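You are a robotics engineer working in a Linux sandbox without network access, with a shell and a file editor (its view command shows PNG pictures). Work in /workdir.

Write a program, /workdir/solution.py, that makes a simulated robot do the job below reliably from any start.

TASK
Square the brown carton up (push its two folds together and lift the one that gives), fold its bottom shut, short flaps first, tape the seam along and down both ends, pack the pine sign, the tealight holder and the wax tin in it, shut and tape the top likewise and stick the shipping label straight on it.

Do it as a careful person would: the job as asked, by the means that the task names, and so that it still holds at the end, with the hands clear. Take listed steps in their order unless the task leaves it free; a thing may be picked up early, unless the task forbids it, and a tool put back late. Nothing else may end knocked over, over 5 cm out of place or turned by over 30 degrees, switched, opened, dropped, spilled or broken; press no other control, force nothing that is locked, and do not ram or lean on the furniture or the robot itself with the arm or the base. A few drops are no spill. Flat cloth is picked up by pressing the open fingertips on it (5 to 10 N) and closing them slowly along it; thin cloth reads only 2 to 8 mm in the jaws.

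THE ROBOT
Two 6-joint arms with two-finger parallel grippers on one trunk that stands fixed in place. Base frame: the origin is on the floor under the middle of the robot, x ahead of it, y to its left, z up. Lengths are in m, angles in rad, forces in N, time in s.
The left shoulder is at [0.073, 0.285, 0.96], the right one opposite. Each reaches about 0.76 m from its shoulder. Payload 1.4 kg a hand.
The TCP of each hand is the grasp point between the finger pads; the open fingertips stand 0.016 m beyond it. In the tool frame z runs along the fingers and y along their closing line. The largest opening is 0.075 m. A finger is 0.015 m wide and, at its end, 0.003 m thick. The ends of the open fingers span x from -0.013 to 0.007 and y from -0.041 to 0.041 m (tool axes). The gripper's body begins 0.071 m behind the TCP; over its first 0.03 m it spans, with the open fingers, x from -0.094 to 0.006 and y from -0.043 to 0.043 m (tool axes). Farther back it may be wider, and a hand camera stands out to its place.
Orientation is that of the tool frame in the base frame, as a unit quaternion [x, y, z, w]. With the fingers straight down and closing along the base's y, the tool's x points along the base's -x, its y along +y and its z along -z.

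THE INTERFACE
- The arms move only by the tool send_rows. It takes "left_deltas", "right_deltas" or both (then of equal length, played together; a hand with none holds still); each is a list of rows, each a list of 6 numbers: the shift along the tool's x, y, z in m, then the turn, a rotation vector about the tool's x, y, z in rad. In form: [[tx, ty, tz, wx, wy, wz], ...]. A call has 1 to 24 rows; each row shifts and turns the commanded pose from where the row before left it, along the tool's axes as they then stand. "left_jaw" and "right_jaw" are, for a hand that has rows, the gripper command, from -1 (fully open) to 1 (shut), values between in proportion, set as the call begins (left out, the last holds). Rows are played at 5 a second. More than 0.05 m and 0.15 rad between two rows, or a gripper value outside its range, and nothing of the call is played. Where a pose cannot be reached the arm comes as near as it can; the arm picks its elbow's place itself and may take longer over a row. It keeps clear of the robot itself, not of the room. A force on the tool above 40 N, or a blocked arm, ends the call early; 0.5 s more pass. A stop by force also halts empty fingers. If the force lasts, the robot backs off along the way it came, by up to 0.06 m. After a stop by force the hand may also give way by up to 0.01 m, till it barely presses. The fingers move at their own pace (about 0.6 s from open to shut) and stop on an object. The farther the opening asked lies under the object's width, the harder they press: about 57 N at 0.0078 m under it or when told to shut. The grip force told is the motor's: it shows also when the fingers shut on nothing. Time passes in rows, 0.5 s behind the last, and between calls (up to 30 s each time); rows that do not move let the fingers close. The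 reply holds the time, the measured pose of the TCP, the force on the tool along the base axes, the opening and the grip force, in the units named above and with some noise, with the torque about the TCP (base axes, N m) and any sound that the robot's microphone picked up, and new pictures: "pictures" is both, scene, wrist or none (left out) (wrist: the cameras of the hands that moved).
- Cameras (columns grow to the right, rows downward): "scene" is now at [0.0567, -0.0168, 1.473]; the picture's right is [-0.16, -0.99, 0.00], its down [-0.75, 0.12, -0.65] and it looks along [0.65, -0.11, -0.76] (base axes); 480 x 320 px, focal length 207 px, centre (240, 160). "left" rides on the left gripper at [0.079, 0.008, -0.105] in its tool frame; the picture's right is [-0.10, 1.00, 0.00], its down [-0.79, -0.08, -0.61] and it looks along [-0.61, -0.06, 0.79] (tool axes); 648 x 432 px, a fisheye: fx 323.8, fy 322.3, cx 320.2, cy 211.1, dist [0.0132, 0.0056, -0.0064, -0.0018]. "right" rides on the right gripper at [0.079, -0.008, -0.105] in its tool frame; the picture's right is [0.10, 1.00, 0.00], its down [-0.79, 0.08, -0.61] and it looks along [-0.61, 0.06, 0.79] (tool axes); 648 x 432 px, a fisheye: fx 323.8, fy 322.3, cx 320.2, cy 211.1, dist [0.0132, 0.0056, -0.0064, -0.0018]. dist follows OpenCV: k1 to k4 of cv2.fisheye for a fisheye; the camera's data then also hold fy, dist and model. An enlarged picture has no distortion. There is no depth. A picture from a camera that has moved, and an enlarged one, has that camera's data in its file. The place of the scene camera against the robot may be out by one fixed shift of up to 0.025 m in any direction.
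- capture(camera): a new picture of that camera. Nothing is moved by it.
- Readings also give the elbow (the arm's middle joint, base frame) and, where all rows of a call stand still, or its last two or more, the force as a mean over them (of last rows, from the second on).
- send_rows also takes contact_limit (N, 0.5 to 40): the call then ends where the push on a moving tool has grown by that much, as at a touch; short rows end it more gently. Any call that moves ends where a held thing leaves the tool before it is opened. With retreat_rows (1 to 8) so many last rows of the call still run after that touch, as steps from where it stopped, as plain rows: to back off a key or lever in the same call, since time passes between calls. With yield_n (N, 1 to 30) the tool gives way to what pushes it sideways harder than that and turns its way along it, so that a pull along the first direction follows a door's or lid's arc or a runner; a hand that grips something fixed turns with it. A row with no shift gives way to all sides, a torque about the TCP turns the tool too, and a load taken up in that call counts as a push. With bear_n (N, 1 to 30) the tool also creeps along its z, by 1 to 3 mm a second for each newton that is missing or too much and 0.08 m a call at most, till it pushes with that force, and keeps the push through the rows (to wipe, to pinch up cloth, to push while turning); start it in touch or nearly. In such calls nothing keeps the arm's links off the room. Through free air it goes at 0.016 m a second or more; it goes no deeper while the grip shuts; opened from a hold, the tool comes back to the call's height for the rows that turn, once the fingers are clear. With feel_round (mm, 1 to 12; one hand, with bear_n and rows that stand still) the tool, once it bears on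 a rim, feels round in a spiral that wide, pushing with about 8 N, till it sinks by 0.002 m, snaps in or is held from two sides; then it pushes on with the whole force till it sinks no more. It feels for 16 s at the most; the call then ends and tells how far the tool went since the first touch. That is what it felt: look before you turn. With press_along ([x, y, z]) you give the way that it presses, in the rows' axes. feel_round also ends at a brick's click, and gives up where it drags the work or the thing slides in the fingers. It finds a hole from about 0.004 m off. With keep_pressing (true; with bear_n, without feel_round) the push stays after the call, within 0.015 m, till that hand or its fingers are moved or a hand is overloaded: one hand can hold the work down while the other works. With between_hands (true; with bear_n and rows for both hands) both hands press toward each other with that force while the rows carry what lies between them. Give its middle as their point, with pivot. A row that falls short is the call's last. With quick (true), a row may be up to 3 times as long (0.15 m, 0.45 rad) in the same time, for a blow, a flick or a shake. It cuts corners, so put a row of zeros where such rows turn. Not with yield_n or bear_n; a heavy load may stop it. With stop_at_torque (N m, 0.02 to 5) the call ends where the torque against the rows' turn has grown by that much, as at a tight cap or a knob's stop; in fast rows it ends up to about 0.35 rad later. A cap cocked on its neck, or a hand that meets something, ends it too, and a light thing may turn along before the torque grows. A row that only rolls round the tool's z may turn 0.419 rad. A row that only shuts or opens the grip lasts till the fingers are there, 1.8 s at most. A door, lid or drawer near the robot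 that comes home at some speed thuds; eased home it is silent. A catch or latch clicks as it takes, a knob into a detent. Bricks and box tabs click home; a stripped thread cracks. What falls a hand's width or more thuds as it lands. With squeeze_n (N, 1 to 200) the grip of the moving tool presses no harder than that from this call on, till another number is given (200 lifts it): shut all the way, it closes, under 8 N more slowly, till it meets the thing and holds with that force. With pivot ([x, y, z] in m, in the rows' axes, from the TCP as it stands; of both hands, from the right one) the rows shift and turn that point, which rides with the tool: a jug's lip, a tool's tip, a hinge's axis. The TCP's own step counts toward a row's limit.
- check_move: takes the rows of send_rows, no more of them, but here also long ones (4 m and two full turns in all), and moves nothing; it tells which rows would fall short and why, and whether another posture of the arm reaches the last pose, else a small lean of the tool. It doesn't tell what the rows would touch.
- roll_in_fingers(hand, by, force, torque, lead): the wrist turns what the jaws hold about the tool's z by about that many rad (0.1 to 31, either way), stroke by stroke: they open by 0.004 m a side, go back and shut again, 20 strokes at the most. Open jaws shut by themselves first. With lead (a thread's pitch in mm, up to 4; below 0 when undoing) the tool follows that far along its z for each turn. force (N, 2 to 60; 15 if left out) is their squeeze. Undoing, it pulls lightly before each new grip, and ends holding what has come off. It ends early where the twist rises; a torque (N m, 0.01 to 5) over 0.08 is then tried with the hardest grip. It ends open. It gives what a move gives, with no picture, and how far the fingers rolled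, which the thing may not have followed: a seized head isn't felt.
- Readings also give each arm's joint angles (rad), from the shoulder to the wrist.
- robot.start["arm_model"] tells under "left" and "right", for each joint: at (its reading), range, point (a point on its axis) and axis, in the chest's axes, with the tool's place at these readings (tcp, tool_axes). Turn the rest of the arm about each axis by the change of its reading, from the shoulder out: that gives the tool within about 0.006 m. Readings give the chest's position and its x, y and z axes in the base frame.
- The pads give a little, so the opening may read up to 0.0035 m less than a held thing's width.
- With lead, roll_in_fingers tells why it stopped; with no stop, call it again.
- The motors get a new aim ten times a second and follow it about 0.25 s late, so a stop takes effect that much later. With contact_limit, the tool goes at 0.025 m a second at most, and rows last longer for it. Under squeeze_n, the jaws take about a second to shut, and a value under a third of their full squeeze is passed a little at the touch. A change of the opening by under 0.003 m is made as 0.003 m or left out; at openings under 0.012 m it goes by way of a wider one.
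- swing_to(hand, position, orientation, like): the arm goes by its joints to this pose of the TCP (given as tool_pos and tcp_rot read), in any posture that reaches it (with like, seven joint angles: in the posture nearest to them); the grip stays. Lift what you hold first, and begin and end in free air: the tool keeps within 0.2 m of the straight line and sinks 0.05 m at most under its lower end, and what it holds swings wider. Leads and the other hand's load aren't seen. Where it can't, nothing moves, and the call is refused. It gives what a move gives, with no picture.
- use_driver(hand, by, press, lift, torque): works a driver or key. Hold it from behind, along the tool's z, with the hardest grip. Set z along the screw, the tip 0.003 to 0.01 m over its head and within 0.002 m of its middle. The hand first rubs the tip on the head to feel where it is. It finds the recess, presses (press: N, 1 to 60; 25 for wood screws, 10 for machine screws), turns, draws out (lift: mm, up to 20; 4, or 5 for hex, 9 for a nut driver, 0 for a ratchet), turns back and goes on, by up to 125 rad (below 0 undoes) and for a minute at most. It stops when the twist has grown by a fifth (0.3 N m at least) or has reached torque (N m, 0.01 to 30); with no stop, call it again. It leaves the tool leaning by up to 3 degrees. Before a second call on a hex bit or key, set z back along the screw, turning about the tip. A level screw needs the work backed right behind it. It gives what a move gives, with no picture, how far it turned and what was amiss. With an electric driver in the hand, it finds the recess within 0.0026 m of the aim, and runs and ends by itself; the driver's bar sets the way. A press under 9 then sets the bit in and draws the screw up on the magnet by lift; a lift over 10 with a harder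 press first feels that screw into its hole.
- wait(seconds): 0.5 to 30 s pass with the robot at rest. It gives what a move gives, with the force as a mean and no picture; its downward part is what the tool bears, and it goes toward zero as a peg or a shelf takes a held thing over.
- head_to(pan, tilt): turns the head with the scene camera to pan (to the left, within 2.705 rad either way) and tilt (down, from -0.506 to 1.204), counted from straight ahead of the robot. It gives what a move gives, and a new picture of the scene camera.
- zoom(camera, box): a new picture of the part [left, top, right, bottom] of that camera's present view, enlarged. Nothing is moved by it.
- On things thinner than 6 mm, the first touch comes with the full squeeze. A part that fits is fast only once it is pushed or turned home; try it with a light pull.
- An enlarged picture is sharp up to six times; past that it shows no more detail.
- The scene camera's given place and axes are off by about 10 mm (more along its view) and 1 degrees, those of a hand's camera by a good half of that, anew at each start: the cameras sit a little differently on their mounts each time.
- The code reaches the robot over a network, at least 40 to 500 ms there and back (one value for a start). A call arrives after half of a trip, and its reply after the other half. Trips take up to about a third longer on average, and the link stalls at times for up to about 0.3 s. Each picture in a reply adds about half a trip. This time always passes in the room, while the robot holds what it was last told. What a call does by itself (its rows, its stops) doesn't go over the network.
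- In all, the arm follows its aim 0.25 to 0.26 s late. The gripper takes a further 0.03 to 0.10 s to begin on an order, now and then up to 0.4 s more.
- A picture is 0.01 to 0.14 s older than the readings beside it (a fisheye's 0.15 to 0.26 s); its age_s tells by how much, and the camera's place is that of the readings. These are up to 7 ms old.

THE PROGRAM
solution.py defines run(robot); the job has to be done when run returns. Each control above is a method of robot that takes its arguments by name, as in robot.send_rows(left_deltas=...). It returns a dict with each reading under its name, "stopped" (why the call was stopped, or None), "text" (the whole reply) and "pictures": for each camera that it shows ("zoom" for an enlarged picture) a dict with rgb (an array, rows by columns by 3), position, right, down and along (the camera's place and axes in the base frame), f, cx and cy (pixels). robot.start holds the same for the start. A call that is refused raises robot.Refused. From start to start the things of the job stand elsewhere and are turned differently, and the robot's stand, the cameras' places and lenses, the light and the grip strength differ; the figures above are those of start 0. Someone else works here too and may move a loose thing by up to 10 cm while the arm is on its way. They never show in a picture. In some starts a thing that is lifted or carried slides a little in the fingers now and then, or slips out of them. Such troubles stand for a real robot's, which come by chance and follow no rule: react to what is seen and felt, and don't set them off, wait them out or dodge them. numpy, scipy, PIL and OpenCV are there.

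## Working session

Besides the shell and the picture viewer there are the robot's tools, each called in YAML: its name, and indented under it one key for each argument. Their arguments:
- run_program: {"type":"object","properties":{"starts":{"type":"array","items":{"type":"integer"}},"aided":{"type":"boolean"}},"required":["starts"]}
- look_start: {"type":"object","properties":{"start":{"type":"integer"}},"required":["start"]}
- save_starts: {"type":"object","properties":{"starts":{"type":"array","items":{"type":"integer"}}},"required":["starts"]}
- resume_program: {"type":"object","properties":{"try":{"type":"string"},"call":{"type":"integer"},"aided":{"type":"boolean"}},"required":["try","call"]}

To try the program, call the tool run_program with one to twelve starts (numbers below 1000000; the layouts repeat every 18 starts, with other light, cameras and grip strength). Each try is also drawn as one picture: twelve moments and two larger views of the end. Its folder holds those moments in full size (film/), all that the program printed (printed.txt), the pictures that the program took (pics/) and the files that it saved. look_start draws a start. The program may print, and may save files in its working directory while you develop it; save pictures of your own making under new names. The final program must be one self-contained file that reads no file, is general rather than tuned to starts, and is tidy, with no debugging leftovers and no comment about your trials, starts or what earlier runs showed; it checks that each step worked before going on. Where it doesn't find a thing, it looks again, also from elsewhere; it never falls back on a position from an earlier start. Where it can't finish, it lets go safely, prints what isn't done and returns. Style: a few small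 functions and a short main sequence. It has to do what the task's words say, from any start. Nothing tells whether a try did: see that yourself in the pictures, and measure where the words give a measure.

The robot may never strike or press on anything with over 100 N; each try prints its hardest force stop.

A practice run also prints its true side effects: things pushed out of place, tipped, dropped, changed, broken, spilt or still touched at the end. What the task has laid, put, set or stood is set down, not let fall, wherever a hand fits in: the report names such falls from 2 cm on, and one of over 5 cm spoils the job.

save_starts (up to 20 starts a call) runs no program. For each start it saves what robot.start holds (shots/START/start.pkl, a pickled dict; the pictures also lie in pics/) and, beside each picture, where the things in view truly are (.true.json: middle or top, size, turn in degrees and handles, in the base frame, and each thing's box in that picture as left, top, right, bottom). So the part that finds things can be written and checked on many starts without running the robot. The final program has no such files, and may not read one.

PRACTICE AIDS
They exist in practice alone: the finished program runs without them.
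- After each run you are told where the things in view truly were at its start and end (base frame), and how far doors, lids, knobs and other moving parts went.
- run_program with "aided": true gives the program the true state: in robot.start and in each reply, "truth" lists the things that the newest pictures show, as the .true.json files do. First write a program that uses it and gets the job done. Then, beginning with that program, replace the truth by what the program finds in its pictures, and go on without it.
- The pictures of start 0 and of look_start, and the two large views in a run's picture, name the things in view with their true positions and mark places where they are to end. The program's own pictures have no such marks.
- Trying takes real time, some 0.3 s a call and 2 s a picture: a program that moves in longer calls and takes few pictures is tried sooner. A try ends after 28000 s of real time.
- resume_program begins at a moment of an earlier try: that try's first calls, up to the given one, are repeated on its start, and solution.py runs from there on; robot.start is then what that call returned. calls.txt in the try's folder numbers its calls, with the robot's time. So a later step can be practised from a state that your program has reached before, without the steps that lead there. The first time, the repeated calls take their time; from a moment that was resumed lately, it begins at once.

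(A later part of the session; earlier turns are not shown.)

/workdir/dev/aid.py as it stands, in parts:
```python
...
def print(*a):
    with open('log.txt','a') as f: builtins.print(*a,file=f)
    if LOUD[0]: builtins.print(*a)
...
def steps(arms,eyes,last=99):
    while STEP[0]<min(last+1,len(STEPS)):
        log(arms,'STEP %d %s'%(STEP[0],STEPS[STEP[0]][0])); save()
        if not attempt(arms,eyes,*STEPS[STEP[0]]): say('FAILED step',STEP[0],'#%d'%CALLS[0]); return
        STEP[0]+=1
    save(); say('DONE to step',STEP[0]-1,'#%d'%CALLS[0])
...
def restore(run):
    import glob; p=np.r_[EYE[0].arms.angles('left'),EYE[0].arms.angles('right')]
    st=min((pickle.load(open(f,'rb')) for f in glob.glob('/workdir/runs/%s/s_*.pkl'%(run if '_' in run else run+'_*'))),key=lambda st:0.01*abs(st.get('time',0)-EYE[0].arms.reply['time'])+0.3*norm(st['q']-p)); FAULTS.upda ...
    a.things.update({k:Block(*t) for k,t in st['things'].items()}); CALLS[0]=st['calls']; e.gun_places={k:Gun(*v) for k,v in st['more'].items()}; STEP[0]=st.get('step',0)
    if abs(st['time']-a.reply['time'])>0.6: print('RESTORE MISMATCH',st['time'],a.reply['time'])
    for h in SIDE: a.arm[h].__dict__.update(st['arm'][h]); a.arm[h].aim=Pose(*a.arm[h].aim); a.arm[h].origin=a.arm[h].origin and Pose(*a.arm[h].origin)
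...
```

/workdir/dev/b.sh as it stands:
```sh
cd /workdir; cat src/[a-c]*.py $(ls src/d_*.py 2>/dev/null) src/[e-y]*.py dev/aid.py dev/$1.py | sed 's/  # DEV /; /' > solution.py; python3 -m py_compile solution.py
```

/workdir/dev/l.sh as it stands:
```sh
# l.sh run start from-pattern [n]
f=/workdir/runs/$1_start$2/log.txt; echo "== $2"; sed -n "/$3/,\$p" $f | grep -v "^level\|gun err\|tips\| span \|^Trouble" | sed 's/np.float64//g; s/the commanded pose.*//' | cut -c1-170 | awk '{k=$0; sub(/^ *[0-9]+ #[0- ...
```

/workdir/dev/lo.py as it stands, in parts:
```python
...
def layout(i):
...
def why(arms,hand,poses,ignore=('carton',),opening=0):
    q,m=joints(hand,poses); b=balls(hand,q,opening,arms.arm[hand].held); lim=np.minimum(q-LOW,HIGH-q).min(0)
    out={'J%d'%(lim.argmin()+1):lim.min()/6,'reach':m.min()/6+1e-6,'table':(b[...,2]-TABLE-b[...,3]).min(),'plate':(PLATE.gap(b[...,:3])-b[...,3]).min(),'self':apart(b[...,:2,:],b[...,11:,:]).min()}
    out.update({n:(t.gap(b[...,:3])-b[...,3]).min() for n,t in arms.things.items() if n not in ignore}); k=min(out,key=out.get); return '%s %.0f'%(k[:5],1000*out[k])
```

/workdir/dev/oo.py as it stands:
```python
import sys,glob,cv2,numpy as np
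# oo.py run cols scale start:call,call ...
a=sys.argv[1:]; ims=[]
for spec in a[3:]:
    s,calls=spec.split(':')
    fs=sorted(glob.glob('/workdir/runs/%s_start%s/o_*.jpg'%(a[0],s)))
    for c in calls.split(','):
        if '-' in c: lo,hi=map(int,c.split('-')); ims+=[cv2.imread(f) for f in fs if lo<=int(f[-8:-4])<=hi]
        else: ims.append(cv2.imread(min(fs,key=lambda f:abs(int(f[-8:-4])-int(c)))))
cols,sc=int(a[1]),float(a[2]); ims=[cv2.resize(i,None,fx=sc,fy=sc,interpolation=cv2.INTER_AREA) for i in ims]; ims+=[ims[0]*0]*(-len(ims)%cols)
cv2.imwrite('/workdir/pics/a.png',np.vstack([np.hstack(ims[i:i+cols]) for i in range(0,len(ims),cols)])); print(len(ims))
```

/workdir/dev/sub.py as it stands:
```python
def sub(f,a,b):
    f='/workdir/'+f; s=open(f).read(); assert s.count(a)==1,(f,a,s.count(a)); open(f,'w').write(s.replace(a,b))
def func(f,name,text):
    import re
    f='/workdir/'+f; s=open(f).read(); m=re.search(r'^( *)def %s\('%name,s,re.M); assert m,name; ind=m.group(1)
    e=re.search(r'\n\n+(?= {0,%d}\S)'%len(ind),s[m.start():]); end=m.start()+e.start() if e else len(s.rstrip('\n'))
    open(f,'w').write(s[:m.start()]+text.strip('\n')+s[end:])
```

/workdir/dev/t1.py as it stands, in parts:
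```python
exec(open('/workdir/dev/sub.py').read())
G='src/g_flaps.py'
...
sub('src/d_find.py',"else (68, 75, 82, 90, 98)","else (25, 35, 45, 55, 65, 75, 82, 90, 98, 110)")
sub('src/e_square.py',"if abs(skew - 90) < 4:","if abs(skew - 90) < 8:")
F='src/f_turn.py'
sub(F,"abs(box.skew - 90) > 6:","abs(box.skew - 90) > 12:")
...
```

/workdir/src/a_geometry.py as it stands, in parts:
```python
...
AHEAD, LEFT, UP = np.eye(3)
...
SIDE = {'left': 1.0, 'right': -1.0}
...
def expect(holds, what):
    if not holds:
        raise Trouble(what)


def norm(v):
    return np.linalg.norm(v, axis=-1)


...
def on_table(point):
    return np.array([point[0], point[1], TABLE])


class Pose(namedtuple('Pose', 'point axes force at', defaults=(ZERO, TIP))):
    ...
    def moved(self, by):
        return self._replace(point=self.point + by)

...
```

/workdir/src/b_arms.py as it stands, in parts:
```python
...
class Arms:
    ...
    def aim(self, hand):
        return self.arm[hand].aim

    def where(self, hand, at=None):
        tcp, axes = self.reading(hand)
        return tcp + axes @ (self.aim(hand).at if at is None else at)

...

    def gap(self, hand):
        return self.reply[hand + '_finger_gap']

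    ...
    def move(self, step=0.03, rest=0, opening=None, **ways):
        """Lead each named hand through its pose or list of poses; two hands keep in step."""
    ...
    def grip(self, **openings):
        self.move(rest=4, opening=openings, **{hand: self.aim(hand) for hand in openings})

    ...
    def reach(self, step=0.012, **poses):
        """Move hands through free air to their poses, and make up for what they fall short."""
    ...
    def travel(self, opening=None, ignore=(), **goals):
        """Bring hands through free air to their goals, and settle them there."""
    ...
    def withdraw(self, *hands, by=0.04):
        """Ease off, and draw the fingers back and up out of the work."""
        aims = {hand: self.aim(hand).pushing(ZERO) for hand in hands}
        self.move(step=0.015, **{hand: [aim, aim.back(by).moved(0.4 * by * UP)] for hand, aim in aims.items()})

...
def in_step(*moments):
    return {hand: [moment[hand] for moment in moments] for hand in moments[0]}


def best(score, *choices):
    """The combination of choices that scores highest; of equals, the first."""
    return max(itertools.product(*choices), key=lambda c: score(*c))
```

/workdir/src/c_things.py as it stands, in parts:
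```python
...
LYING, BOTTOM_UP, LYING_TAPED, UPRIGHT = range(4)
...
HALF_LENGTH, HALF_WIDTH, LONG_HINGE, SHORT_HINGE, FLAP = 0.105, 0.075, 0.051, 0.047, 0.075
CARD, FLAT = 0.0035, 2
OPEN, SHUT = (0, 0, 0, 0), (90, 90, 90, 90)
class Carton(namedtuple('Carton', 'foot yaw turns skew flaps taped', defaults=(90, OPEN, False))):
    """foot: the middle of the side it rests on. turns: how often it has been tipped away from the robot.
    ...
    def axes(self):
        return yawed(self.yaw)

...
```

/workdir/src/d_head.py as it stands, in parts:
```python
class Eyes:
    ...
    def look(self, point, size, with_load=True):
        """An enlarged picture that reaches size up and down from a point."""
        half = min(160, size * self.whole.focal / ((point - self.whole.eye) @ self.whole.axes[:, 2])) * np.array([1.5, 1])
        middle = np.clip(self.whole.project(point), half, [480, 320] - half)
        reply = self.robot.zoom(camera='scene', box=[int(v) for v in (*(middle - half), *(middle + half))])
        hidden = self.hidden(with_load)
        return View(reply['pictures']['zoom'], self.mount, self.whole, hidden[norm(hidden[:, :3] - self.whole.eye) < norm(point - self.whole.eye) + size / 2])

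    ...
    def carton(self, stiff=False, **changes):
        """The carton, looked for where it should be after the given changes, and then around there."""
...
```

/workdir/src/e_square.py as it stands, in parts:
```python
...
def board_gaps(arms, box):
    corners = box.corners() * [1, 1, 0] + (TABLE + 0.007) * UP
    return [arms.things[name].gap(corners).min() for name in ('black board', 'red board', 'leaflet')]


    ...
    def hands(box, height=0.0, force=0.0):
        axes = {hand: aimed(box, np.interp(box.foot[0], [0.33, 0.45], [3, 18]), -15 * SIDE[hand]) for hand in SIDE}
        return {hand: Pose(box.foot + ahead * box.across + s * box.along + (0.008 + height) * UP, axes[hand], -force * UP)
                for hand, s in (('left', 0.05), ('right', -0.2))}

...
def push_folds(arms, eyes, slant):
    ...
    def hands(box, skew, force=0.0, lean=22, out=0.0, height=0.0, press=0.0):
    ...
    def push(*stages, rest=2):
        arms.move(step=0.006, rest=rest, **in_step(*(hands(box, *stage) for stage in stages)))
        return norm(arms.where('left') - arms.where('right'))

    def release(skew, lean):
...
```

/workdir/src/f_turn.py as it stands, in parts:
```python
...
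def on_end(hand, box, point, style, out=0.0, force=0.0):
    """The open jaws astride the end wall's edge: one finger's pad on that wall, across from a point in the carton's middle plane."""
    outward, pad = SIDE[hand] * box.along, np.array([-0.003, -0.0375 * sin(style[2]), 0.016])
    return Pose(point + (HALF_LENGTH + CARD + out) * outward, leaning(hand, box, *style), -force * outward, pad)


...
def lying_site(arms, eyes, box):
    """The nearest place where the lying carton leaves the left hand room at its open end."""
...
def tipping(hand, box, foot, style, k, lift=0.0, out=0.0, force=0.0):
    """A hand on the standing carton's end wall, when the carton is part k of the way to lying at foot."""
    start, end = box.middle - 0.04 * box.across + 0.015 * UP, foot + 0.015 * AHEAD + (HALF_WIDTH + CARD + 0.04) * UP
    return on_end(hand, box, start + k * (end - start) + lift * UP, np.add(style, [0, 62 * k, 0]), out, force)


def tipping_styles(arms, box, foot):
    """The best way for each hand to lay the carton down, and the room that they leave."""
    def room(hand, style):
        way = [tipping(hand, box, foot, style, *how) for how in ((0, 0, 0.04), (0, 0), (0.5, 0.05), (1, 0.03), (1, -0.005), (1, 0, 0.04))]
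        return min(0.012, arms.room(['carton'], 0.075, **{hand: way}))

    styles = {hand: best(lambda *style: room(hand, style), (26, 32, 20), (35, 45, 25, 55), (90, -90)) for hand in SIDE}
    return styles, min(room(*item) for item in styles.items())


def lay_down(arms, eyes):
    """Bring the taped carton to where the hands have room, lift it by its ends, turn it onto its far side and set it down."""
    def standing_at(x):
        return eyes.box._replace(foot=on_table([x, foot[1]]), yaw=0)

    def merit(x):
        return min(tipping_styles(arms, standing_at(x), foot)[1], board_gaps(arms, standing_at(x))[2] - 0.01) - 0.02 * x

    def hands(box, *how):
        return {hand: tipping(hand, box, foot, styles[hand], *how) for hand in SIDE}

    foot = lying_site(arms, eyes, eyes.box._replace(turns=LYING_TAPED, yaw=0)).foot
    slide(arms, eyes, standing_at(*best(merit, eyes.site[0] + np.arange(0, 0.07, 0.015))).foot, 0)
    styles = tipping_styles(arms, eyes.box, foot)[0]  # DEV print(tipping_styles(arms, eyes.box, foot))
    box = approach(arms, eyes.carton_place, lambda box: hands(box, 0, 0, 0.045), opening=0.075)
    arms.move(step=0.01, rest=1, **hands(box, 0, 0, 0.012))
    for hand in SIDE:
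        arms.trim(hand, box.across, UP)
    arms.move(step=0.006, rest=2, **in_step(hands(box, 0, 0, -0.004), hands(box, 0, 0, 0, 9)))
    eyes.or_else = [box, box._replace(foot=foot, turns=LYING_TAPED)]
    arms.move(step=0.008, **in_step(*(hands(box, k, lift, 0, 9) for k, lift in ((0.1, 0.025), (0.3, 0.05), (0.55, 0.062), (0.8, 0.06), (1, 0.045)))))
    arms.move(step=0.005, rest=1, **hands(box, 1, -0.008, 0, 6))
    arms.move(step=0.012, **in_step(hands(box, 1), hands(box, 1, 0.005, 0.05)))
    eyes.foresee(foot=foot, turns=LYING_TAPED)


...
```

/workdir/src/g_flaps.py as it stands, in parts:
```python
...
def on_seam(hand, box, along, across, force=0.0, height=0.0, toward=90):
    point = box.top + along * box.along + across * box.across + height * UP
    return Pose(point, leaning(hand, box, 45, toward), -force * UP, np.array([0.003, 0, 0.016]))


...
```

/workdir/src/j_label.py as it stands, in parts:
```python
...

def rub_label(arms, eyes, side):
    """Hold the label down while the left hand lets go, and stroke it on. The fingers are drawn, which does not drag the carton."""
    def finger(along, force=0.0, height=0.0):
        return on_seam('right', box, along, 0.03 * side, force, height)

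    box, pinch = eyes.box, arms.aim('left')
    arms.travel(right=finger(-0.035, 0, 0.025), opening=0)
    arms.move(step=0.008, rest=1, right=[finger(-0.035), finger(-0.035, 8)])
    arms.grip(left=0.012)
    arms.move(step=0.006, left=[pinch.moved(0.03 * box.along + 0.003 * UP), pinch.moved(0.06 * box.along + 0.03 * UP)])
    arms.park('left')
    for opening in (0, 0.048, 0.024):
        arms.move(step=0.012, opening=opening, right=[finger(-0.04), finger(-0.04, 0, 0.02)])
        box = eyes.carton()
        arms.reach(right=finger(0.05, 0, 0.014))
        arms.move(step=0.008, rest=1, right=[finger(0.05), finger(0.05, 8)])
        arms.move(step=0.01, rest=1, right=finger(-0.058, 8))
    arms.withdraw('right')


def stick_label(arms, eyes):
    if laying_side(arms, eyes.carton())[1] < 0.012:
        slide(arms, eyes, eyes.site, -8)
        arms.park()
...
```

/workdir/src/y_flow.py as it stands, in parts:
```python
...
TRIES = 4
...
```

```bash
cd /workdir; sh dev/l.sh 151 14 "lay_down" 40
```

```text
== 14
 602 #304 > lay_down
 602 #305 BOX 1 (0.352 -0.015) y-32 a90[90 90 90 90] ?
 602 #305 > shift
{'left': (30, 58, -90), 'right': (30, 85, 90)} [0.012, 0.012]
 609 #308 BOX 1 (0.352 -0.015) y-32 a90[90 90 90 90] TRUE 1 (0.348 -0.020) y-32 a87[90 90 92 97]
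 620 #314 BOX 1 (0.365 -0.066) y1 a90[90 90 90 90] TRUE 1 (0.362 -0.071) y1 a87[90 90 92 97]
({'left': (20, 35, -90), 'right': (20, 35, 90)}, 0.012)
 620 #315 BOX 1 (0.365 -0.066) y1 a90[90 90 90 90] TRUE 1 (0.362 -0.071) y1 a87[90 90 92 97]
 627 #319  .lay_d L(-2 1 -2) R(-1 1 -2) T 1 (0.362 -0.071) y1 a87[90 90 92 97] in (-17 125 -35)(20 -94 28) (-17 -117 -37)(19 94 28)
 629 #321  .lay_d L(-4 -3 -1) R(-2 6 2) T 1 (0.369 -0.070) y2 a87[90 90 92 97] in (-15 111 -39)(20 -94 28) (-12 -106 -44)(20 93 31)
 631 #323  .lay_d L(0 4 -2) R(-1 1 4) T 1 (0.367 -0.070) y3 a87[90 90 92 97] in (-17 110 -39)(20 -95 24) (-9 -104 -45)(20 93 31)
 633 #325  .lay_d L(1 5 -1) R(-1 2 4) T 1 (0.374 -0.071) y3 a87[90 90 92 97] OFF 7 -0 0.017 in (-18 110 -38)(19 -95 24) (-12 -104 -43)(19 93 32)
 635 #327  .lay_d L(0 4 -2) R(-1 2 2) T 1 (0.387 -0.071) y3 a87[90 90 92 97] OFF 23 1 0.028 in (-17 110 -38)(17 -95 25) (-13 -105 -44)(16 93 33)
 637 #329  .lay_d L(-1 4 -4) R(-3 2 -3) T 1 (0.415 -0.074) y2 a87[90 90 92 97] OFF 34 0 0.022 in (-21 111 -52)(21 -94 26) (-19 -103 -53)(18 94 30)
 639 #331  .lay_d L(-3 5 -5) R(-7 1 -3) T 1 (0.434 -0.075) y2 a88[90 90 92 97] OFF 41 -0 0.019 in (-17 110 -46)(24 -94 23) (-14 -104 -45)(20 94 27)
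 641 #333  .lay_d L(-1 3 -2) R(-5 0 -5) T 2 (0.465 -0.074) y3 a88 OFF -35 0 0.057 in (13 111 -45)(25 -94 24) (13 -103 -49)(19 95 27)
 644 #335  .lay_d L(1 3 -5) R(-2 1 -5) T 2 (0.449 -0.075) y1 a87 in (26 111 -38)(4 -94 34) (21 -104 -37)(5 94 33)
 646 #337  .lay_d L(0 0 2) R(-1 3 2) T 2 (0.449 -0.075) y1 a87 in (25 114 -39)(4 -94 34) (22 -106 -38)(5 94 34)
 648 #339  .lay_d L(0 3 4) R(-7 1 -3) T 2 (0.449 -0.075) y1 a87 in (26 161 -41)(4 -94 35) (15 -155 -47)(4 94 34)
 648 #340 BOX 2 (0.449 -0.069) y1 a90 TRUE 2 (0.449 -0.075) y1 a87
```

```bash
cd /workdir; cat > /tmp/e.py <<'E'
exec(open('/workdir/dev/sub.py').read())
sub('src/f_turn.py','''    start, end = box.middle - 0.04 * box.across + 0.015 * UP, foot + 0.015 * AHEAD + (HALF_WIDTH + CARD + 0.04) * UP
    return on_end(hand, box, start + k * (end - start) + lift * UP, np.add(style, [0, 62 * k, 0]), out, force)''',
'''    start, end = box.middle - 0.04 * box.across + 0.008 * UP, foot + 0.008 * AHEAD + (HALF_WIDTH + CARD + 0.04) * UP
    return on_end(hand, box, start + k * (end - start) + lift * UP, np.add(style, [0, 70 * k, 0]), out, force)''')
sub('src/f_turn.py','''((0, 0, 0.04), (0, 0), (0.5, 0.05), (1, 0.03), (1, -0.005), (1, 0, 0.04))''','''((0, 0, 0.04), (0, 0), (0.5, 0.075), (1, 0.065), (1, -0.005), (1, 0, 0.04))''')
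sub('src/f_turn.py','''((0.1, 0.025), (0.3, 0.05), (0.55, 0.062), (0.8, 0.06), (1, 0.045))''','''((0.08, 0.025), (0.25, 0.055), (0.5, 0.075), (0.8, 0.075), (1, 0.065))''')
sub('src/f_turn.py','''(26, 32, 20), (35, 45, 25, 55), (90, -90))''','''(26, 32, 20), (35, 25, 45, 15), (90, -90))''')
E
python3 /tmp/e.py; cat > /tmp/t2.py <<'E'
exec(open('/workdir/dev/lo.py').read())
for i in range(18):
    arms,eyes=layout(i); eyes.box=Carton(eyes.site,-27,BOTTOM_UP,90,SHUT,True)
    foot = lying_site(arms, eyes, eyes.box._replace(turns=LYING_TAPED, yaw=0)).foot
    def standing_at(x): return eyes.box._replace(foot=on_table([x, foot[1]]), yaw=0)
    def merit(x): return min(tipping_styles(arms, standing_at(x), foot)[1], board_gaps(arms, standing_at(x))[2] - 0.01) - 0.02 * x
    x,=best(merit, eyes.site[0] + np.arange(0, 0.07, 0.015)); st,r=tipping_styles(arms,standing_at(x),foot)
    print(i,foot[:2],round(x,3),st,round(1000*r),[why(arms,h,[tipping(h,standing_at(x),foot,st[h],*how) for how in ((0, 0, 0.04), (0, 0), (0.5, 0.075), (1, 0.065), (1, -0.005), (1, 0, 0.04))],opening=0.075) for h in SIDE])
E
python3 /tmp/t2.py; sh dev/b.sh m3
```

```text
0 [0.417 0.03 ] 0.377 {'left': (26, 35, -90), 'right': (26, 35, 90)} 12 ['plate 31', 'plate 31']
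1 [0.429 0.03 ] 0.389 {'left': (26, 35, -90), 'right': (26, 35, 90)} 12 ['J4 30', 'J3 39']
2 [ 0.403 -0.05 ] 0.383 {'left': (26, 35, -90), 'right': (26, 35, 90)} 12 ['J3 36', 'J4 27']
3 [0.416 0.03 ] 0.376 {'left': (26, 35, -90), 'right': (26, 35, 90)} 12 ['plate 30', 'plate 30']
4 [ 0.44 -0.01] 0.44 {'left': (26, 35, -90), 'right': (26, 35, 90)} 12 ['gun 27', 'J4 40']
5 [0.418 0.03 ] 0.378 {'left': (26, 35, -90), 'right': (26, 35, 90)} 12 ['plate 31', 'plate 31']
6 [0.42 0.03] 0.4 {'left': (26, 35, -90), 'right': (26, 35, 90)} 12 ['gun 27', 'J3 46']
7 [ 0.406 -0.05 ] 0.406 {'left': (26, 35, -90), 'right': (26, 35, 90)} 12 ['gun 36', 'J4 26']
8 [0.42 0.03] 0.38 {'left': (26, 35, -90), 'right': (26, 35, 90)} 12 ['plate 34', 'J3 33']
9 [0.422 0.03 ] 0.382 {'left': (26, 35, -90), 'right': (26, 35, 90)} 12 ['gun 22', 'J3 35']
10 [0.415 0.03 ] 0.375 {'left': (26, 35, -90), 'right': (26, 35, 90)} 12 ['plate 29', 'plate 29']
11 [0.42 0.03] 0.38 {'left': (26, 35, -90), 'right': (26, 35, 90)} 12 ['plate 34', 'J3 33']
12 [0.418 0.03 ] 0.378 {'left': (26, 35, -90), 'right': (26, 35, 90)} 12 ['gun 22', 'plate 32']
13 [ 0.416 -0.05 ] 0.396 {'left': (26, 35, -90), 'right': (26, 35, 90)} 12 ['gun 31', 'J4 21']
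14 [ 0.42 -0.03] 0.36 {'left': (26, 35, -90), 'right': (26, 35, 90)} 12 ['plate 14', 'plate 14']
15 [ 0.42 -0.03] 0.38 {'left': (26, 35, -90), 'right': (26, 35, 90)} 12 ['gun 18', 'plate 34']
16 [ 0.41 -0.  ] 0.35 {'left': (20, 35, -90), 'right': (20, 35, 90)} 12 ['plate 13', 'plate 13']
17 [ 0.42 -0.03] 0.38 {'left': (26, 35, -90), 'right': (26, 35, 90)} 12 ['gun 18', 'plate 34']
```

resume_program:
  try: "150_start14"
  call: 303
  aided: true

```text
start 14: the program ran to its end; ended at 654 s after 38 calls; force stops 0; side effects: order carton is still touched; picture: runs/152_start14/film.png
truly, at the start (base frame, m): pine sign middle [0.267, -0.421, 0.764], turned 57.0 degrees; brown carton inside top [0.285, -0.005, 0.818], turned -90.0 degrees; tealight holder middle [0.394, -0.45, 0.775], turned 51.0 degrees; wax tin middle [0.337, -0.53, 0.769], turned 55.0 degrees; shipping label middle [0.405, 0.357, 0.83], turned -90.0 degrees; brown carton left bottom flap middle [0.245, 0.025, 0.748], turned to 0.0 degrees (shut 90.0, open 0.0); brown carton left wall middle [0.33, 0.025, 0.748], turned to 2.0 degrees (shut 90.0, open 0.0); brown carton front bottom flap middle [0.241, -0.005, 0.742], turned to 0.0 degrees (shut 90.0, open 0.0); brown carton left top flap middle [0.415, 0.025, 0.748], turned to 0.0 degrees (shut 90.0, open 0.0); brown carton front top flap middle [0.419, -0.005, 0.742], turned to 0.0 degrees (shut 90.0, open 0.0); brown carton right bottom flap middle [0.245, -0.185, 0.744], turned to -0.0 degrees (shut 90.0, open 0.0); brown carton back bottom flap middle [0.241, -0.155, 0.751], turned to 0.0 degrees (shut 90.0, open 0.0); red tape gun middle [0.333, 0.217, 0.784], turned 0.0 degrees; brown carton back wall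 middle [0.33, -0.155, 0.751], turned to 178.0 degrees (shut 90.0, open 0.0); red work board middle [0.324, -0.462, 0.747], turned 55.0 degrees; brown carton back top flap middle [0.419, -0.155, 0.751], turned to 0.0 degrees (shut 90.0, open 0.0)
truly, at the end (base frame, m): brown carton middle [0.438, 0.009, 0.919], turned -93.0 degrees; pine sign middle [0.267, -0.421, 0.764], turned 57.0 degrees; tealight holder middle [0.394, -0.45, 0.775], turned 51.0 degrees; shipping label middle [0.405, 0.357, 0.83], turned -90.0 degrees; brown carton front top flap middle [0.349, 0.014, 0.92], turned to -0.4 degrees (shut 90.0, open 0.0); brown carton right wall middle [0.431, -0.12, 0.884], turned to 87.4 degrees (shut 90.0, open 0.0); brown carton front bottom flap middle [0.487, -0.006, 0.883], turned to 90.3 degrees (shut 90.0, open 0.0); brown carton left wall middle [0.441, 0.081, 0.812], turned to 87.4 degrees (shut 90.0, open 0.0); brown carton left top flap middle [0.357, 0.085, 0.812], turned to 0.1 degrees (shut 90.0, open 0.0); brown carton right top flap middle [0.346, -0.116, 0.884], turned to 0.0 degrees (shut 90.0, open 0.0); brown carton right bottom flap middle [0.476, -0.087, 0.87], turned to 95.4 degrees (shut 90.0, open 0.0); brown carton back bottom flap middle [0.486, -0.039, 0.813], turned to 90.1 degrees (shut 90.0, open 0.0); brown carton back wall middle [0.434, -0.049, 0.777], turned to 92.6 degrees (shut 90.0, open 0.0); brown carton back top flap middle [0.346, -0.044, 0.778], turned to 1.2 degrees (shut 90.0, open 0.0); carton leaflet middle [0.599, -0.08, 0.873], turned -90.0 degrees; black work board middle [0.34, 0.285, 0.747], turned -90.0 degrees
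truly, parts that move: brown carton left bottom flap turns from 90 (shut) to 0 (open) degrees: 0 at the start, 0 to 92.4 on the way, 92.2 at the end; brown carton left wall turns from 90 (shut) to 0 (open) degrees: 2 at the start, 2 to 87.4 on the way, 87.4 at the end; brown carton front bottom flap turns from 90 (shut) to 0 (open) degrees: 0 at the start, 0 to 90.4 on the way, 90.3 at the end; brown carton left top flap turns from 90 (shut) to 0 (open) degrees: 0 at the start, 0 to 0.1 on the way, 0.1 at the end; brown carton front top flap turns from 90 (shut) to 0 (open) degrees: 0 at the start, -0.6 to 0 on the way, -0.4 at the end; brown carton right bottom flap turns from 90 (shut) to 0 (open) degrees: -0 at the start, -0 to 97.3 on the way, 95.4 at the end; brown carton back bottom flap turns from 90 (shut) to 0 (open) degrees: 0 at the start, 0 to 90.3 on the way, 90.1 at the end; brown carton back wall turns from 90 (shut) to 0 (open) degrees: 178 at the start, 92.6 to 178 on the way, 92.6 at the end
```

```bash
cd /workdir; sh dev/l.sh 152 14 "lay_down" 40 | tail -13
```

```text
 628 #319  .lay_d L(-1 2 -3) R(0 1 0) T 1 (0.361 -0.071) y1 a88[90 90 92 97] in (-10 124 -36)(20 -94 28) (-8 -117 -37)(19 94 28)
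 629 #321  .lay_d L(-3 -3 0) R(-2 6 2) T 1 (0.368 -0.070) y2 a87[90 90 92 97] in (-7 111 -39)(20 -94 28) (-6 -106 -44)(21 93 31)
 632 #323  .lay_d L(2 3 -1) R(0 1 3) T 1 (0.365 -0.069) y3 a87[90 90 92 97] in (-9 110 -39)(21 -95 23) (-2 -104 -45)(19 93 31)
 633 #325  .lay_d L(1 5 -2) R(-3 2 2) T 1 (0.371 -0.071) y3 a87[90 90 92 97] OFF 8 -0 0.018 in (-11 110 -38)(18 -95 24) (-6 -105 -43)(18 93 33)
 636 #327  .lay_d L(-1 4 -1) R(-3 2 1) T 1 (0.384 -0.071) y4 a87[90 90 92 97] OFF 25 -0 0.033 in (-12 110 -39)(16 -95 26) (-7 -105 -45)(13 93 34)
 637 #329  .lay_d L(-1 9 -9) R(-3 -7 -6) T 2 (0.461 -0.055) y-2 a87 OFF 10 0 0.008 in (114 83 -106)(-20 -95 26) (102 -117 -104)(-11 95 28)
 639 #331  .lay_d L(8 19 -11) R(-2 -19 -15) T 2 (0.436 -0.054) y-1 a87 in (48 74 -130)(2 -95 30) (31 -105 -133)(4 97 26)
 641 #333  .lay_d L(7 19 -10) R(-6 -21 -15) T 2 (0.436 -0.054) y-1 a87 in (28 73 -116)(10 -95 29) (9 -104 -120)(10 96 26)
 645 #335  .lay_d L(10 16 -55) R(0 -16 -14) T 2 (0.436 -0.055) y-1 a87 in (32 76 -87)(14 -97 18) (15 -108 -46)(13 95 27)
 647 #337  .lay_d L(9 13 -49) R(2 -4 -1) T 2 (0.436 -0.054) y-1 a88 in (30 78 -89)(13 -97 19) (16 -121 -40)(14 94 31)
 649 #339  .lay_d L(2 10 -36) R(-14 2 5) T 2 (0.436 -0.020) y-3 a87 OFF 0 -20 0.029 in (28 74 -81)(4 -84 54) (-10 -202 61)(12 99 1)
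 649 #340 BOX 2 (0.448 -0.036) y-3 a90 TRUE 2 (0.436 -0.020) y-3 a87 OFF 0 -20 Q 0.99 -0.03 0.95
 649 #341 BOX 2 (0.460 -0.008) y13 a90 TRUE 2 (0.436 -0.020) y-3 a87 OFF 0 -20 Q 0.97 0.09 0.98
```

```bash
cd /workdir; cat > /tmp/e.py <<'E'
exec(open('/workdir/dev/sub.py').read())
sub('src/f_turn.py','''    arms.move(step=0.008, **in_step(*(hands(box, k, lift, 0, 9) for k, lift in ((0.08, 0.025), (0.25, 0.055), (0.5, 0.075), (0.8, 0.075), (1, 0.065)))))
''','''    for stages in (((0.08, 0.025), (0.25, 0.052), (0.5, 0.07)), ((0.8, 0.07), (1, 0.06))):
        arms.move(step=0.01, **in_step(*(hands(box, k, lift, 0, 10) for k, lift in stages)))
        expect(arms.span() > 0.197, 'the carton has slipped from between the hands')
''')
sub('src/b_arms.py','''    def gap(self, hand):
''','''    def span(self):
        return norm(self.where('left') - self.where('right'))

    def gap(self, hand):
''')
sub('src/e_square.py','''        return norm(arms.where('left') - arms.where('right'))
''','''        return arms.span()
''')
func('src/j_label.py','rub_label','''def rub_label(arms, eyes, side):
    """Hold the label down while the left hand lets go, and stroke it on while that hand holds the carton."""
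    def finger(along, *how):
        return on_seam('right', box, along, 0.03 * side, *how)

    def holder(*how):
        return on_seam('left', box, 0.085, -0.02 * side, *how)

    box, pinch = eyes.box, arms.aim('left')
    arms.travel(right=finger(-0.035, 0, 0.025), opening=0)
    arms.move(step=0.008, rest=1, right=[finger(-0.035), finger(-0.035, 8)])
    arms.grip(left=0.012)
    arms.move(step=0.006, left=[pinch.moved(0.03 * box.along + 0.003 * UP), pinch.moved(0.06 * box.along + 0.03 * UP)])
    arms.travel(left=holder(0, 0.03), opening=0)
    arms.move(step=0.008, rest=1, left=[holder(), holder(13)])
    for opening in (0, 0.048, 0.024):
        arms.move(step=0.012, opening=opening, right=[finger(-0.04), finger(-0.04, 0, 0.02)])
        box = eyes.carton()
        arms.reach(right=finger(0.05, 0, 0.014))
        arms.move(step=0.008, rest=1, right=[finger(0.05), finger(0.05, 7)])
        arms.move(step=0.015, rest=1, right=finger(-0.058, 7))
    arms.withdraw(*SIDE)
''')
E
python3 /tmp/e.py
cat > dev/m3.py <<'E'
TRACE={'rub_label'}; SHOW='zoom'; TRIES=2
def main(arms,eyes):
    restore('150')
    steps(arms,eyes)
E
sh dev/b.sh m3
```

```text
(no output)
```

resume_program:
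  try: "150_start3"
  call: 540
  aided: true

```text
start 3: the program ran to its end; ended at 1156 s after 70 calls; force stops 0; side effects: none; picture: runs/153_start3/film.png
truly, at the start (base frame, m): pine sign middle [0.529, -0.335, 0.764], turned -68.0 degrees; brown carton inside top [0.348, 0.069, 0.818], turned -96.0 degrees; tealight holder middle [0.433, -0.423, 0.775], turned -74.0 degrees; wax tin middle [0.399, -0.331, 0.769], turned -70.0 degrees; shipping label middle [0.569, 0.495, 0.83], turned -93.0 degrees; brown carton back bottom flap middle [0.289, -0.076, 0.751], turned to 0.0 degrees (shut 90.0, open 0.0); brown carton left bottom flap middle [0.311, 0.103, 0.748], turned to 0.0 degrees (shut 90.0, open 0.0); brown carton front bottom flap middle [0.304, 0.074, 0.742], turned to 0.0 degrees (shut 90.0, open 0.0); brown carton back wall middle [0.378, -0.084, 0.751], turned to 178.0 degrees (shut 90.0, open 0.0); brown carton left wall middle [0.396, 0.095, 0.748], turned to 2.0 degrees (shut 90.0, open 0.0); brown carton back top flap middle [0.466, -0.093, 0.751], turned to 0.0 degrees (shut 90.0, open 0.0); brown carton left top flap middle [0.48, 0.086, 0.748], turned to 0.0 degrees (shut 90.0, open 0.0); brown carton front top flap middle [0.481, 0.056, 0.742], turned to 0.0 degrees (shut 90.0, open 0.0); red work board middle [0.463, -0.359, 0.747], turned -70.0 degrees; carton leaflet middle [0.689, 0.014, 0.873], turned -91.0 degrees; red tape gun middle [0.491, 0.358, 0.784], turned -3.0 degrees
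truly, at the end (base frame, m): brown carton middle [0.456, 0.022, 0.792], turned -100.0 degrees; pine sign middle [0.41, 0.036, 0.757], turned 78.0 degrees; brown carton inside top [0.381, 0.035, 0.748], turned -100.0 degrees; tealight holder middle [0.344, 0.044, 0.764], turned 79.0 degrees; wax tin middle [0.411, 0.03, 0.78], turned 78.0 degrees; shipping label middle [0.345, 0.036, 0.845], turned 170.0 degrees; red work board middle [0.463, -0.359, 0.747], turned -70.0 degrees; black work board middle [0.5, 0.426, 0.747], turned -93.0 degrees; red tape gun middle [0.49, 0.36, 0.784], turned -2.0 degrees; label feeder middle [0.595, 0.493, 0.792], turned -93.0 degrees
truly, parts that move: brown carton back bottom flap turns from 90 (shut) to 0 (open) degrees: 0 at the start, -6.9 to 90.7 on the way, 90 at the end; brown carton left bottom flap turns from 90 (shut) to 0 (open) degrees: 0 at the start, -44.4 to 172 on the way, 89.7 at the end; brown carton front bottom flap turns from 90 (shut) to 0 (open) degrees: 0 at the start, 0 to 90.6 on the way, 90 at the end; brown carton back wall turns from 90 (shut) to 0 (open) degrees: 178 at the start, 45 to 178 on the way, 90.6 at the end; brown carton left wall turns from 90 (shut) to 0 (open) degrees: 2 at the start, 2 to 135 on the way, 89.4 at the end; brown carton back top flap turns from 90 (shut) to 0 (open) degrees: 0 at the start, -2.3 to 90.7 on the way, 90.2 at the end; brown carton left top flap turns from 90 (shut) to 0 (open) degrees: 0 at the start, -69.6 to 163.6 on the way, 91 at the end; brown carton front top flap turns from 90 (shut) to 0 (open) degrees: 0 at the start, -4.2 to 90.7 on the way, 90.4 at the end
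DONE to step 15 #609
```

```bash
cd /workdir; sh dev/l.sh 153 3 "lay_label" 40 | cut -c1-120; python3 dev/oo.py 153 4 0.75 3:566-640
```

```text
== 3
1076 #561 > lay_label
held label [  0.349   0.06  -99.544   0.945   0.025  35.097  15.688] {'name': 'shipping label', 'centre': [0.345, 0.023,
1082 #566 off [ 0.005  0.001 -0.019] askew -0.4
1087 #568 > rub_label
1097 #572  .rub_l R(-5 -3 1) T 3 (0.381 0.035) y-10 a89[90 90 90 95]
1103 #575  .rub_l L(0 -1 6) T 3 (0.381 0.035) y-10 a89[90 90 90 95]
1111 #578  .rub_l L(0 -5 -1) T 3 (0.381 0.035) y-10 a89[90 90 90 95]
1113 #580  .rub_l R(-2 -1 4) T 3 (0.381 0.035) y-10 a89[90 90 90 95]
1120 #586  .rub_l R(-1 0 2) T 3 (0.381 0.035) y-10 a89[90 90 90 95]
1123 #588  .rub_l R(-1 -2 1) T 3 (0.381 0.035) y-10 a89[90 90 90 95]
1125 #590  .rub_l R(1 2 11) T 3 (0.381 0.035) y-10 a89[90 90 90 95]
1130 #594  .rub_l R(1 0 1) T 3 (0.381 0.035) y-10 a89[90 90 90 95]
1132 #596  .rub_l R(4 -4 0) T 3 (0.381 0.035) y-10 a89[90 90 90 95]
1134 #598  .rub_l R(4 2 11) T 3 (0.381 0.035) y-10 a89[90 90 90 95]
1139 #602  .rub_l R(0 0 1) T 3 (0.381 0.035) y-10 a89[90 90 91 95]
1141 #604  .rub_l R(1 -4 0) T 3 (0.381 0.035) y-10 a89[90 90 91 95]
stuck [-6. -4.] 0.2 {'name': 'shipping label', 'centre': [0.345, 0.036, 0.845], 'size': [0.076, 0.114, 0.0], 'yaw': 170.
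DONE to step 15 #609
20
```

View /workdir/pics/a.png

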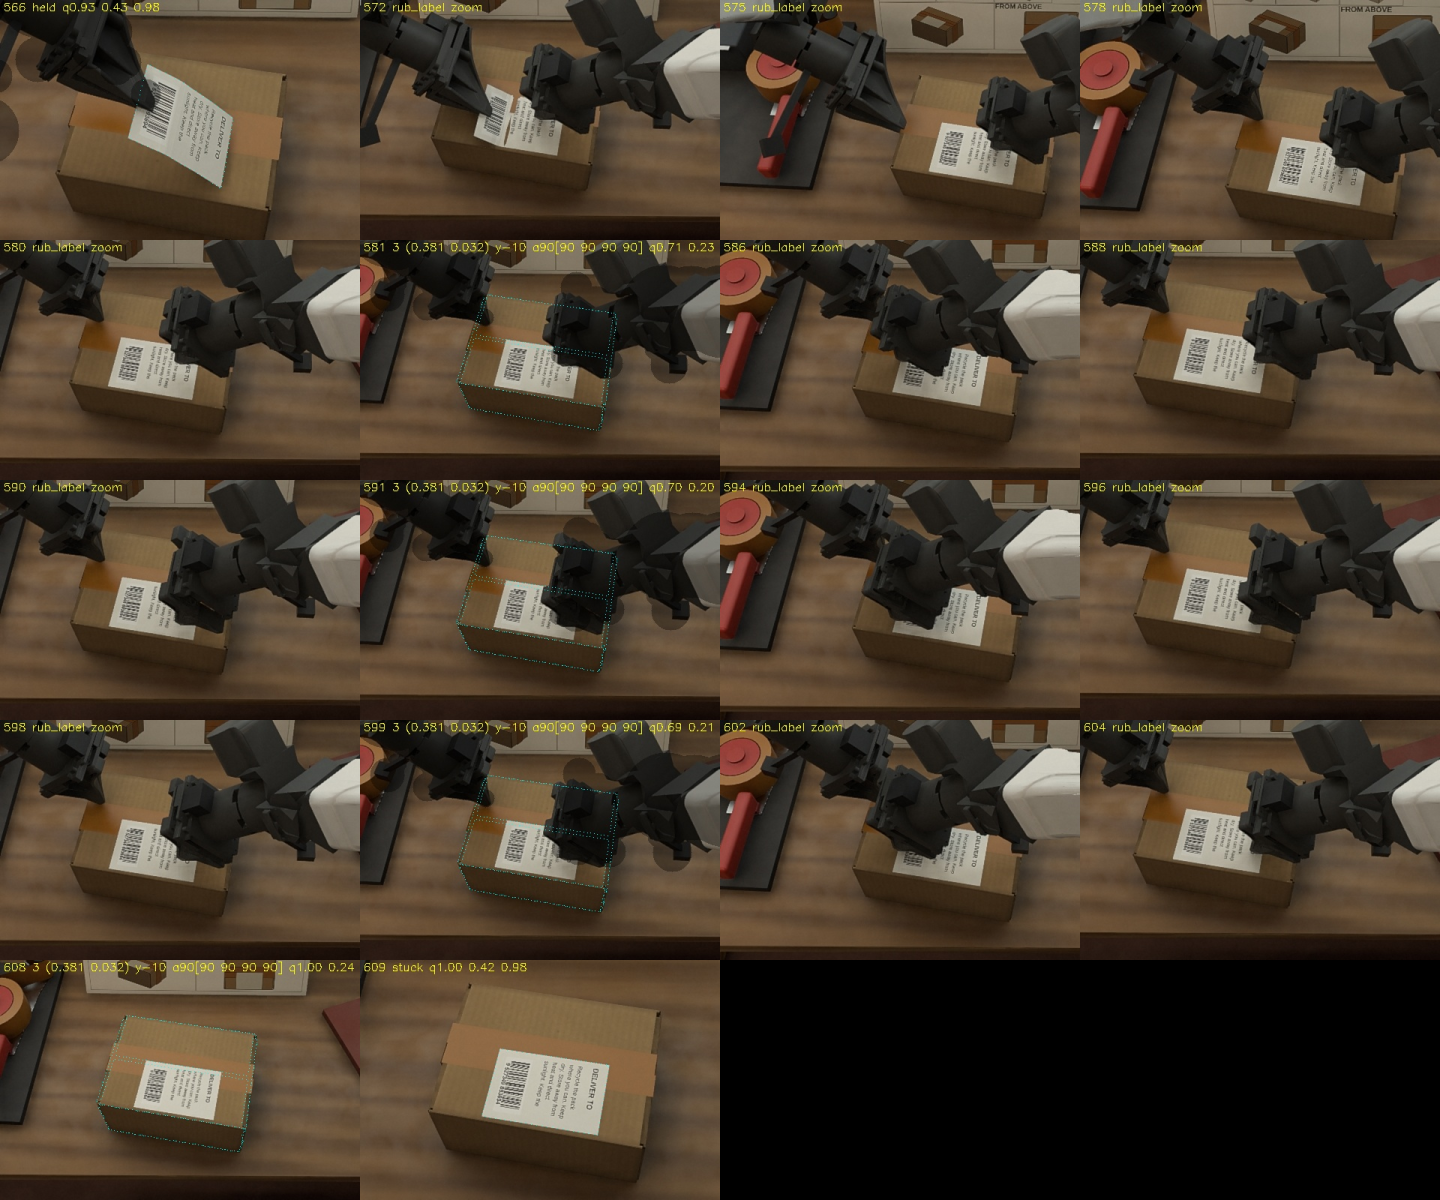

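```bash
cd /workdir; cat > dev/m3.py <<'E'
TRIES=2
def main(arms,eyes):
    restore('150')
    L=arms.things['leaflet']; foot=L.middle-L.axes@[0.1,0,0.154]; ims=[]
    for u,h in ((-0.055,0.15),(-0.055,0.06),(-0.15,0.06),(-0.15,0.15),(0.05,0.06),(0.15,0.06)):
        v=eyes.look(foot+L.axes@[0,u,h],0.055); ims.append(v.picture['rgb'][...,::-1])
    cv2.imwrite('leaf.png',np.vstack([np.hstack(ims[:3]),np.hstack(ims[3:])]))
E
sh dev/b.sh m3
```

```text
(no output)
```

resume_program:
  try: "150_start3"
  call: 540
  aided: true

```text
start 3: the program ran to its end; ended at 1046 s after 7 calls; force stops 0; side effects: none; picture: runs/154_start3/film.png
truly, at the start (base frame, m): pine sign middle [0.529, -0.335, 0.764], turned -68.0 degrees; brown carton inside top [0.348, 0.069, 0.818], turned -96.0 degrees; tealight holder middle [0.433, -0.423, 0.775], turned -74.0 degrees; wax tin middle [0.399, -0.331, 0.769], turned -70.0 degrees; shipping label middle [0.569, 0.495, 0.83], turned -93.0 degrees; brown carton back bottom flap middle [0.289, -0.076, 0.751], turned to 0.0 degrees (shut 90.0, open 0.0); brown carton left bottom flap middle [0.311, 0.103, 0.748], turned to 0.0 degrees (shut 90.0, open 0.0); brown carton front bottom flap middle [0.304, 0.074, 0.742], turned to 0.0 degrees (shut 90.0, open 0.0); brown carton back wall middle [0.378, -0.084, 0.751], turned to 178.0 degrees (shut 90.0, open 0.0); brown carton left wall middle [0.396, 0.095, 0.748], turned to 2.0 degrees (shut 90.0, open 0.0); brown carton back top flap middle [0.466, -0.093, 0.751], turned to 0.0 degrees (shut 90.0, open 0.0); brown carton left top flap middle [0.48, 0.086, 0.748], turned to 0.0 degrees (shut 90.0, open 0.0); brown carton front top flap middle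 [0.481, 0.056, 0.742], turned to 0.0 degrees (shut 90.0, open 0.0); red work board middle [0.463, -0.359, 0.747], turned -70.0 degrees; carton leaflet middle [0.689, 0.014, 0.873], turned -91.0 degrees; red tape gun middle [0.491, 0.358, 0.784], turned -3.0 degrees
truly, at the end (base frame, m): brown carton middle [0.464, -0.007, 0.792], turned -119.0 degrees; shipping label middle [0.569, 0.495, 0.83], turned -93.0 degrees; red work board middle [0.463, -0.359, 0.747], turned -70.0 degrees; black work board middle [0.5, 0.426, 0.747], turned -93.0 degrees; red tape gun middle [0.49, 0.36, 0.784], turned -2.0 degrees; label feeder middle [0.595, 0.493, 0.792], turned -93.0 degrees
truly, parts that move: brown carton back bottom flap turns from 90 (shut) to 0 (open) degrees: 0 at the start, 0 to 0 on the way, 0 at the end; brown carton left bottom flap turns from 90 (shut) to 0 (open) degrees: 0 at the start, 0 to 0 on the way, 0 at the end; brown carton front bottom flap turns from 90 (shut) to 0 (open) degrees: 0 at the start, 0 to 0 on the way, 0 at the end; brown carton back wall turns from 90 (shut) to 0 (open) degrees: 178 at the start, 178 to 178 on the way, 178 at the end; brown carton left wall turns from 90 (shut) to 0 (open) degrees: 2 at the start, 2 to 2 on the way, 2 at the end; brown carton back top flap turns from 90 (shut) to 0 (open) degrees: 0 at the start, 0 to 0 on the way, 0 at the end; brown carton left top flap turns from 90 (shut) to 0 (open) degrees: 0 at the start, 0 to 0 on the way, 0 at the end; brown carton front top flap turns from 90 (shut) to 0 (open) degrees: 0 at the start, 0 to 0 on the way, 0 at the end
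```

View /workdir/runs/154_start3/leaf.png

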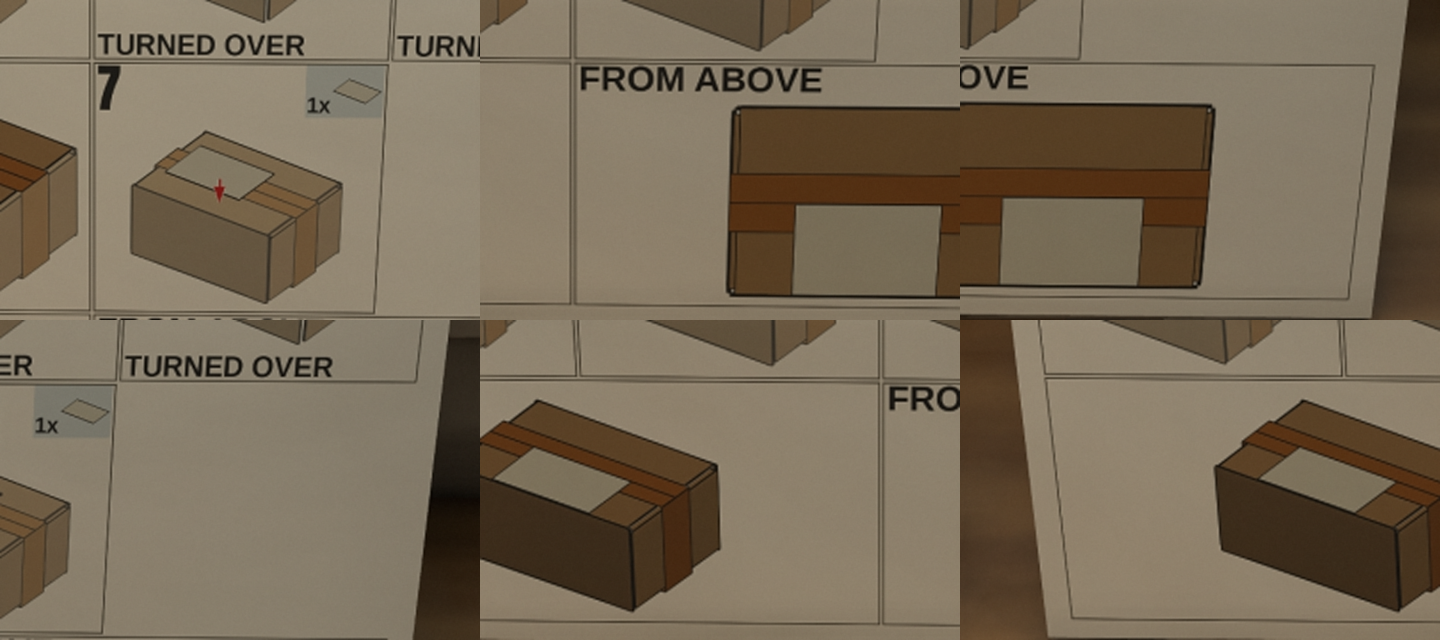

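```bash
cd /workdir; grep -c "STRIP True" runs/150_*/log.txt | tr '\n' ' '; grep "STRIP False" runs/150_*/log.txt; sh dev/b.sh m1
```

```text
runs/150_start0/log.txt:0 runs/150_start10/log.txt:1 runs/150_start14/log.txt:1 runs/150_start16/log.txt:0 runs/150_start3/log.txt:2 runs/150_start4/log.txt:0 runs/150_start7/log.txt:0 runs/150_start9/log.txt:2 
```

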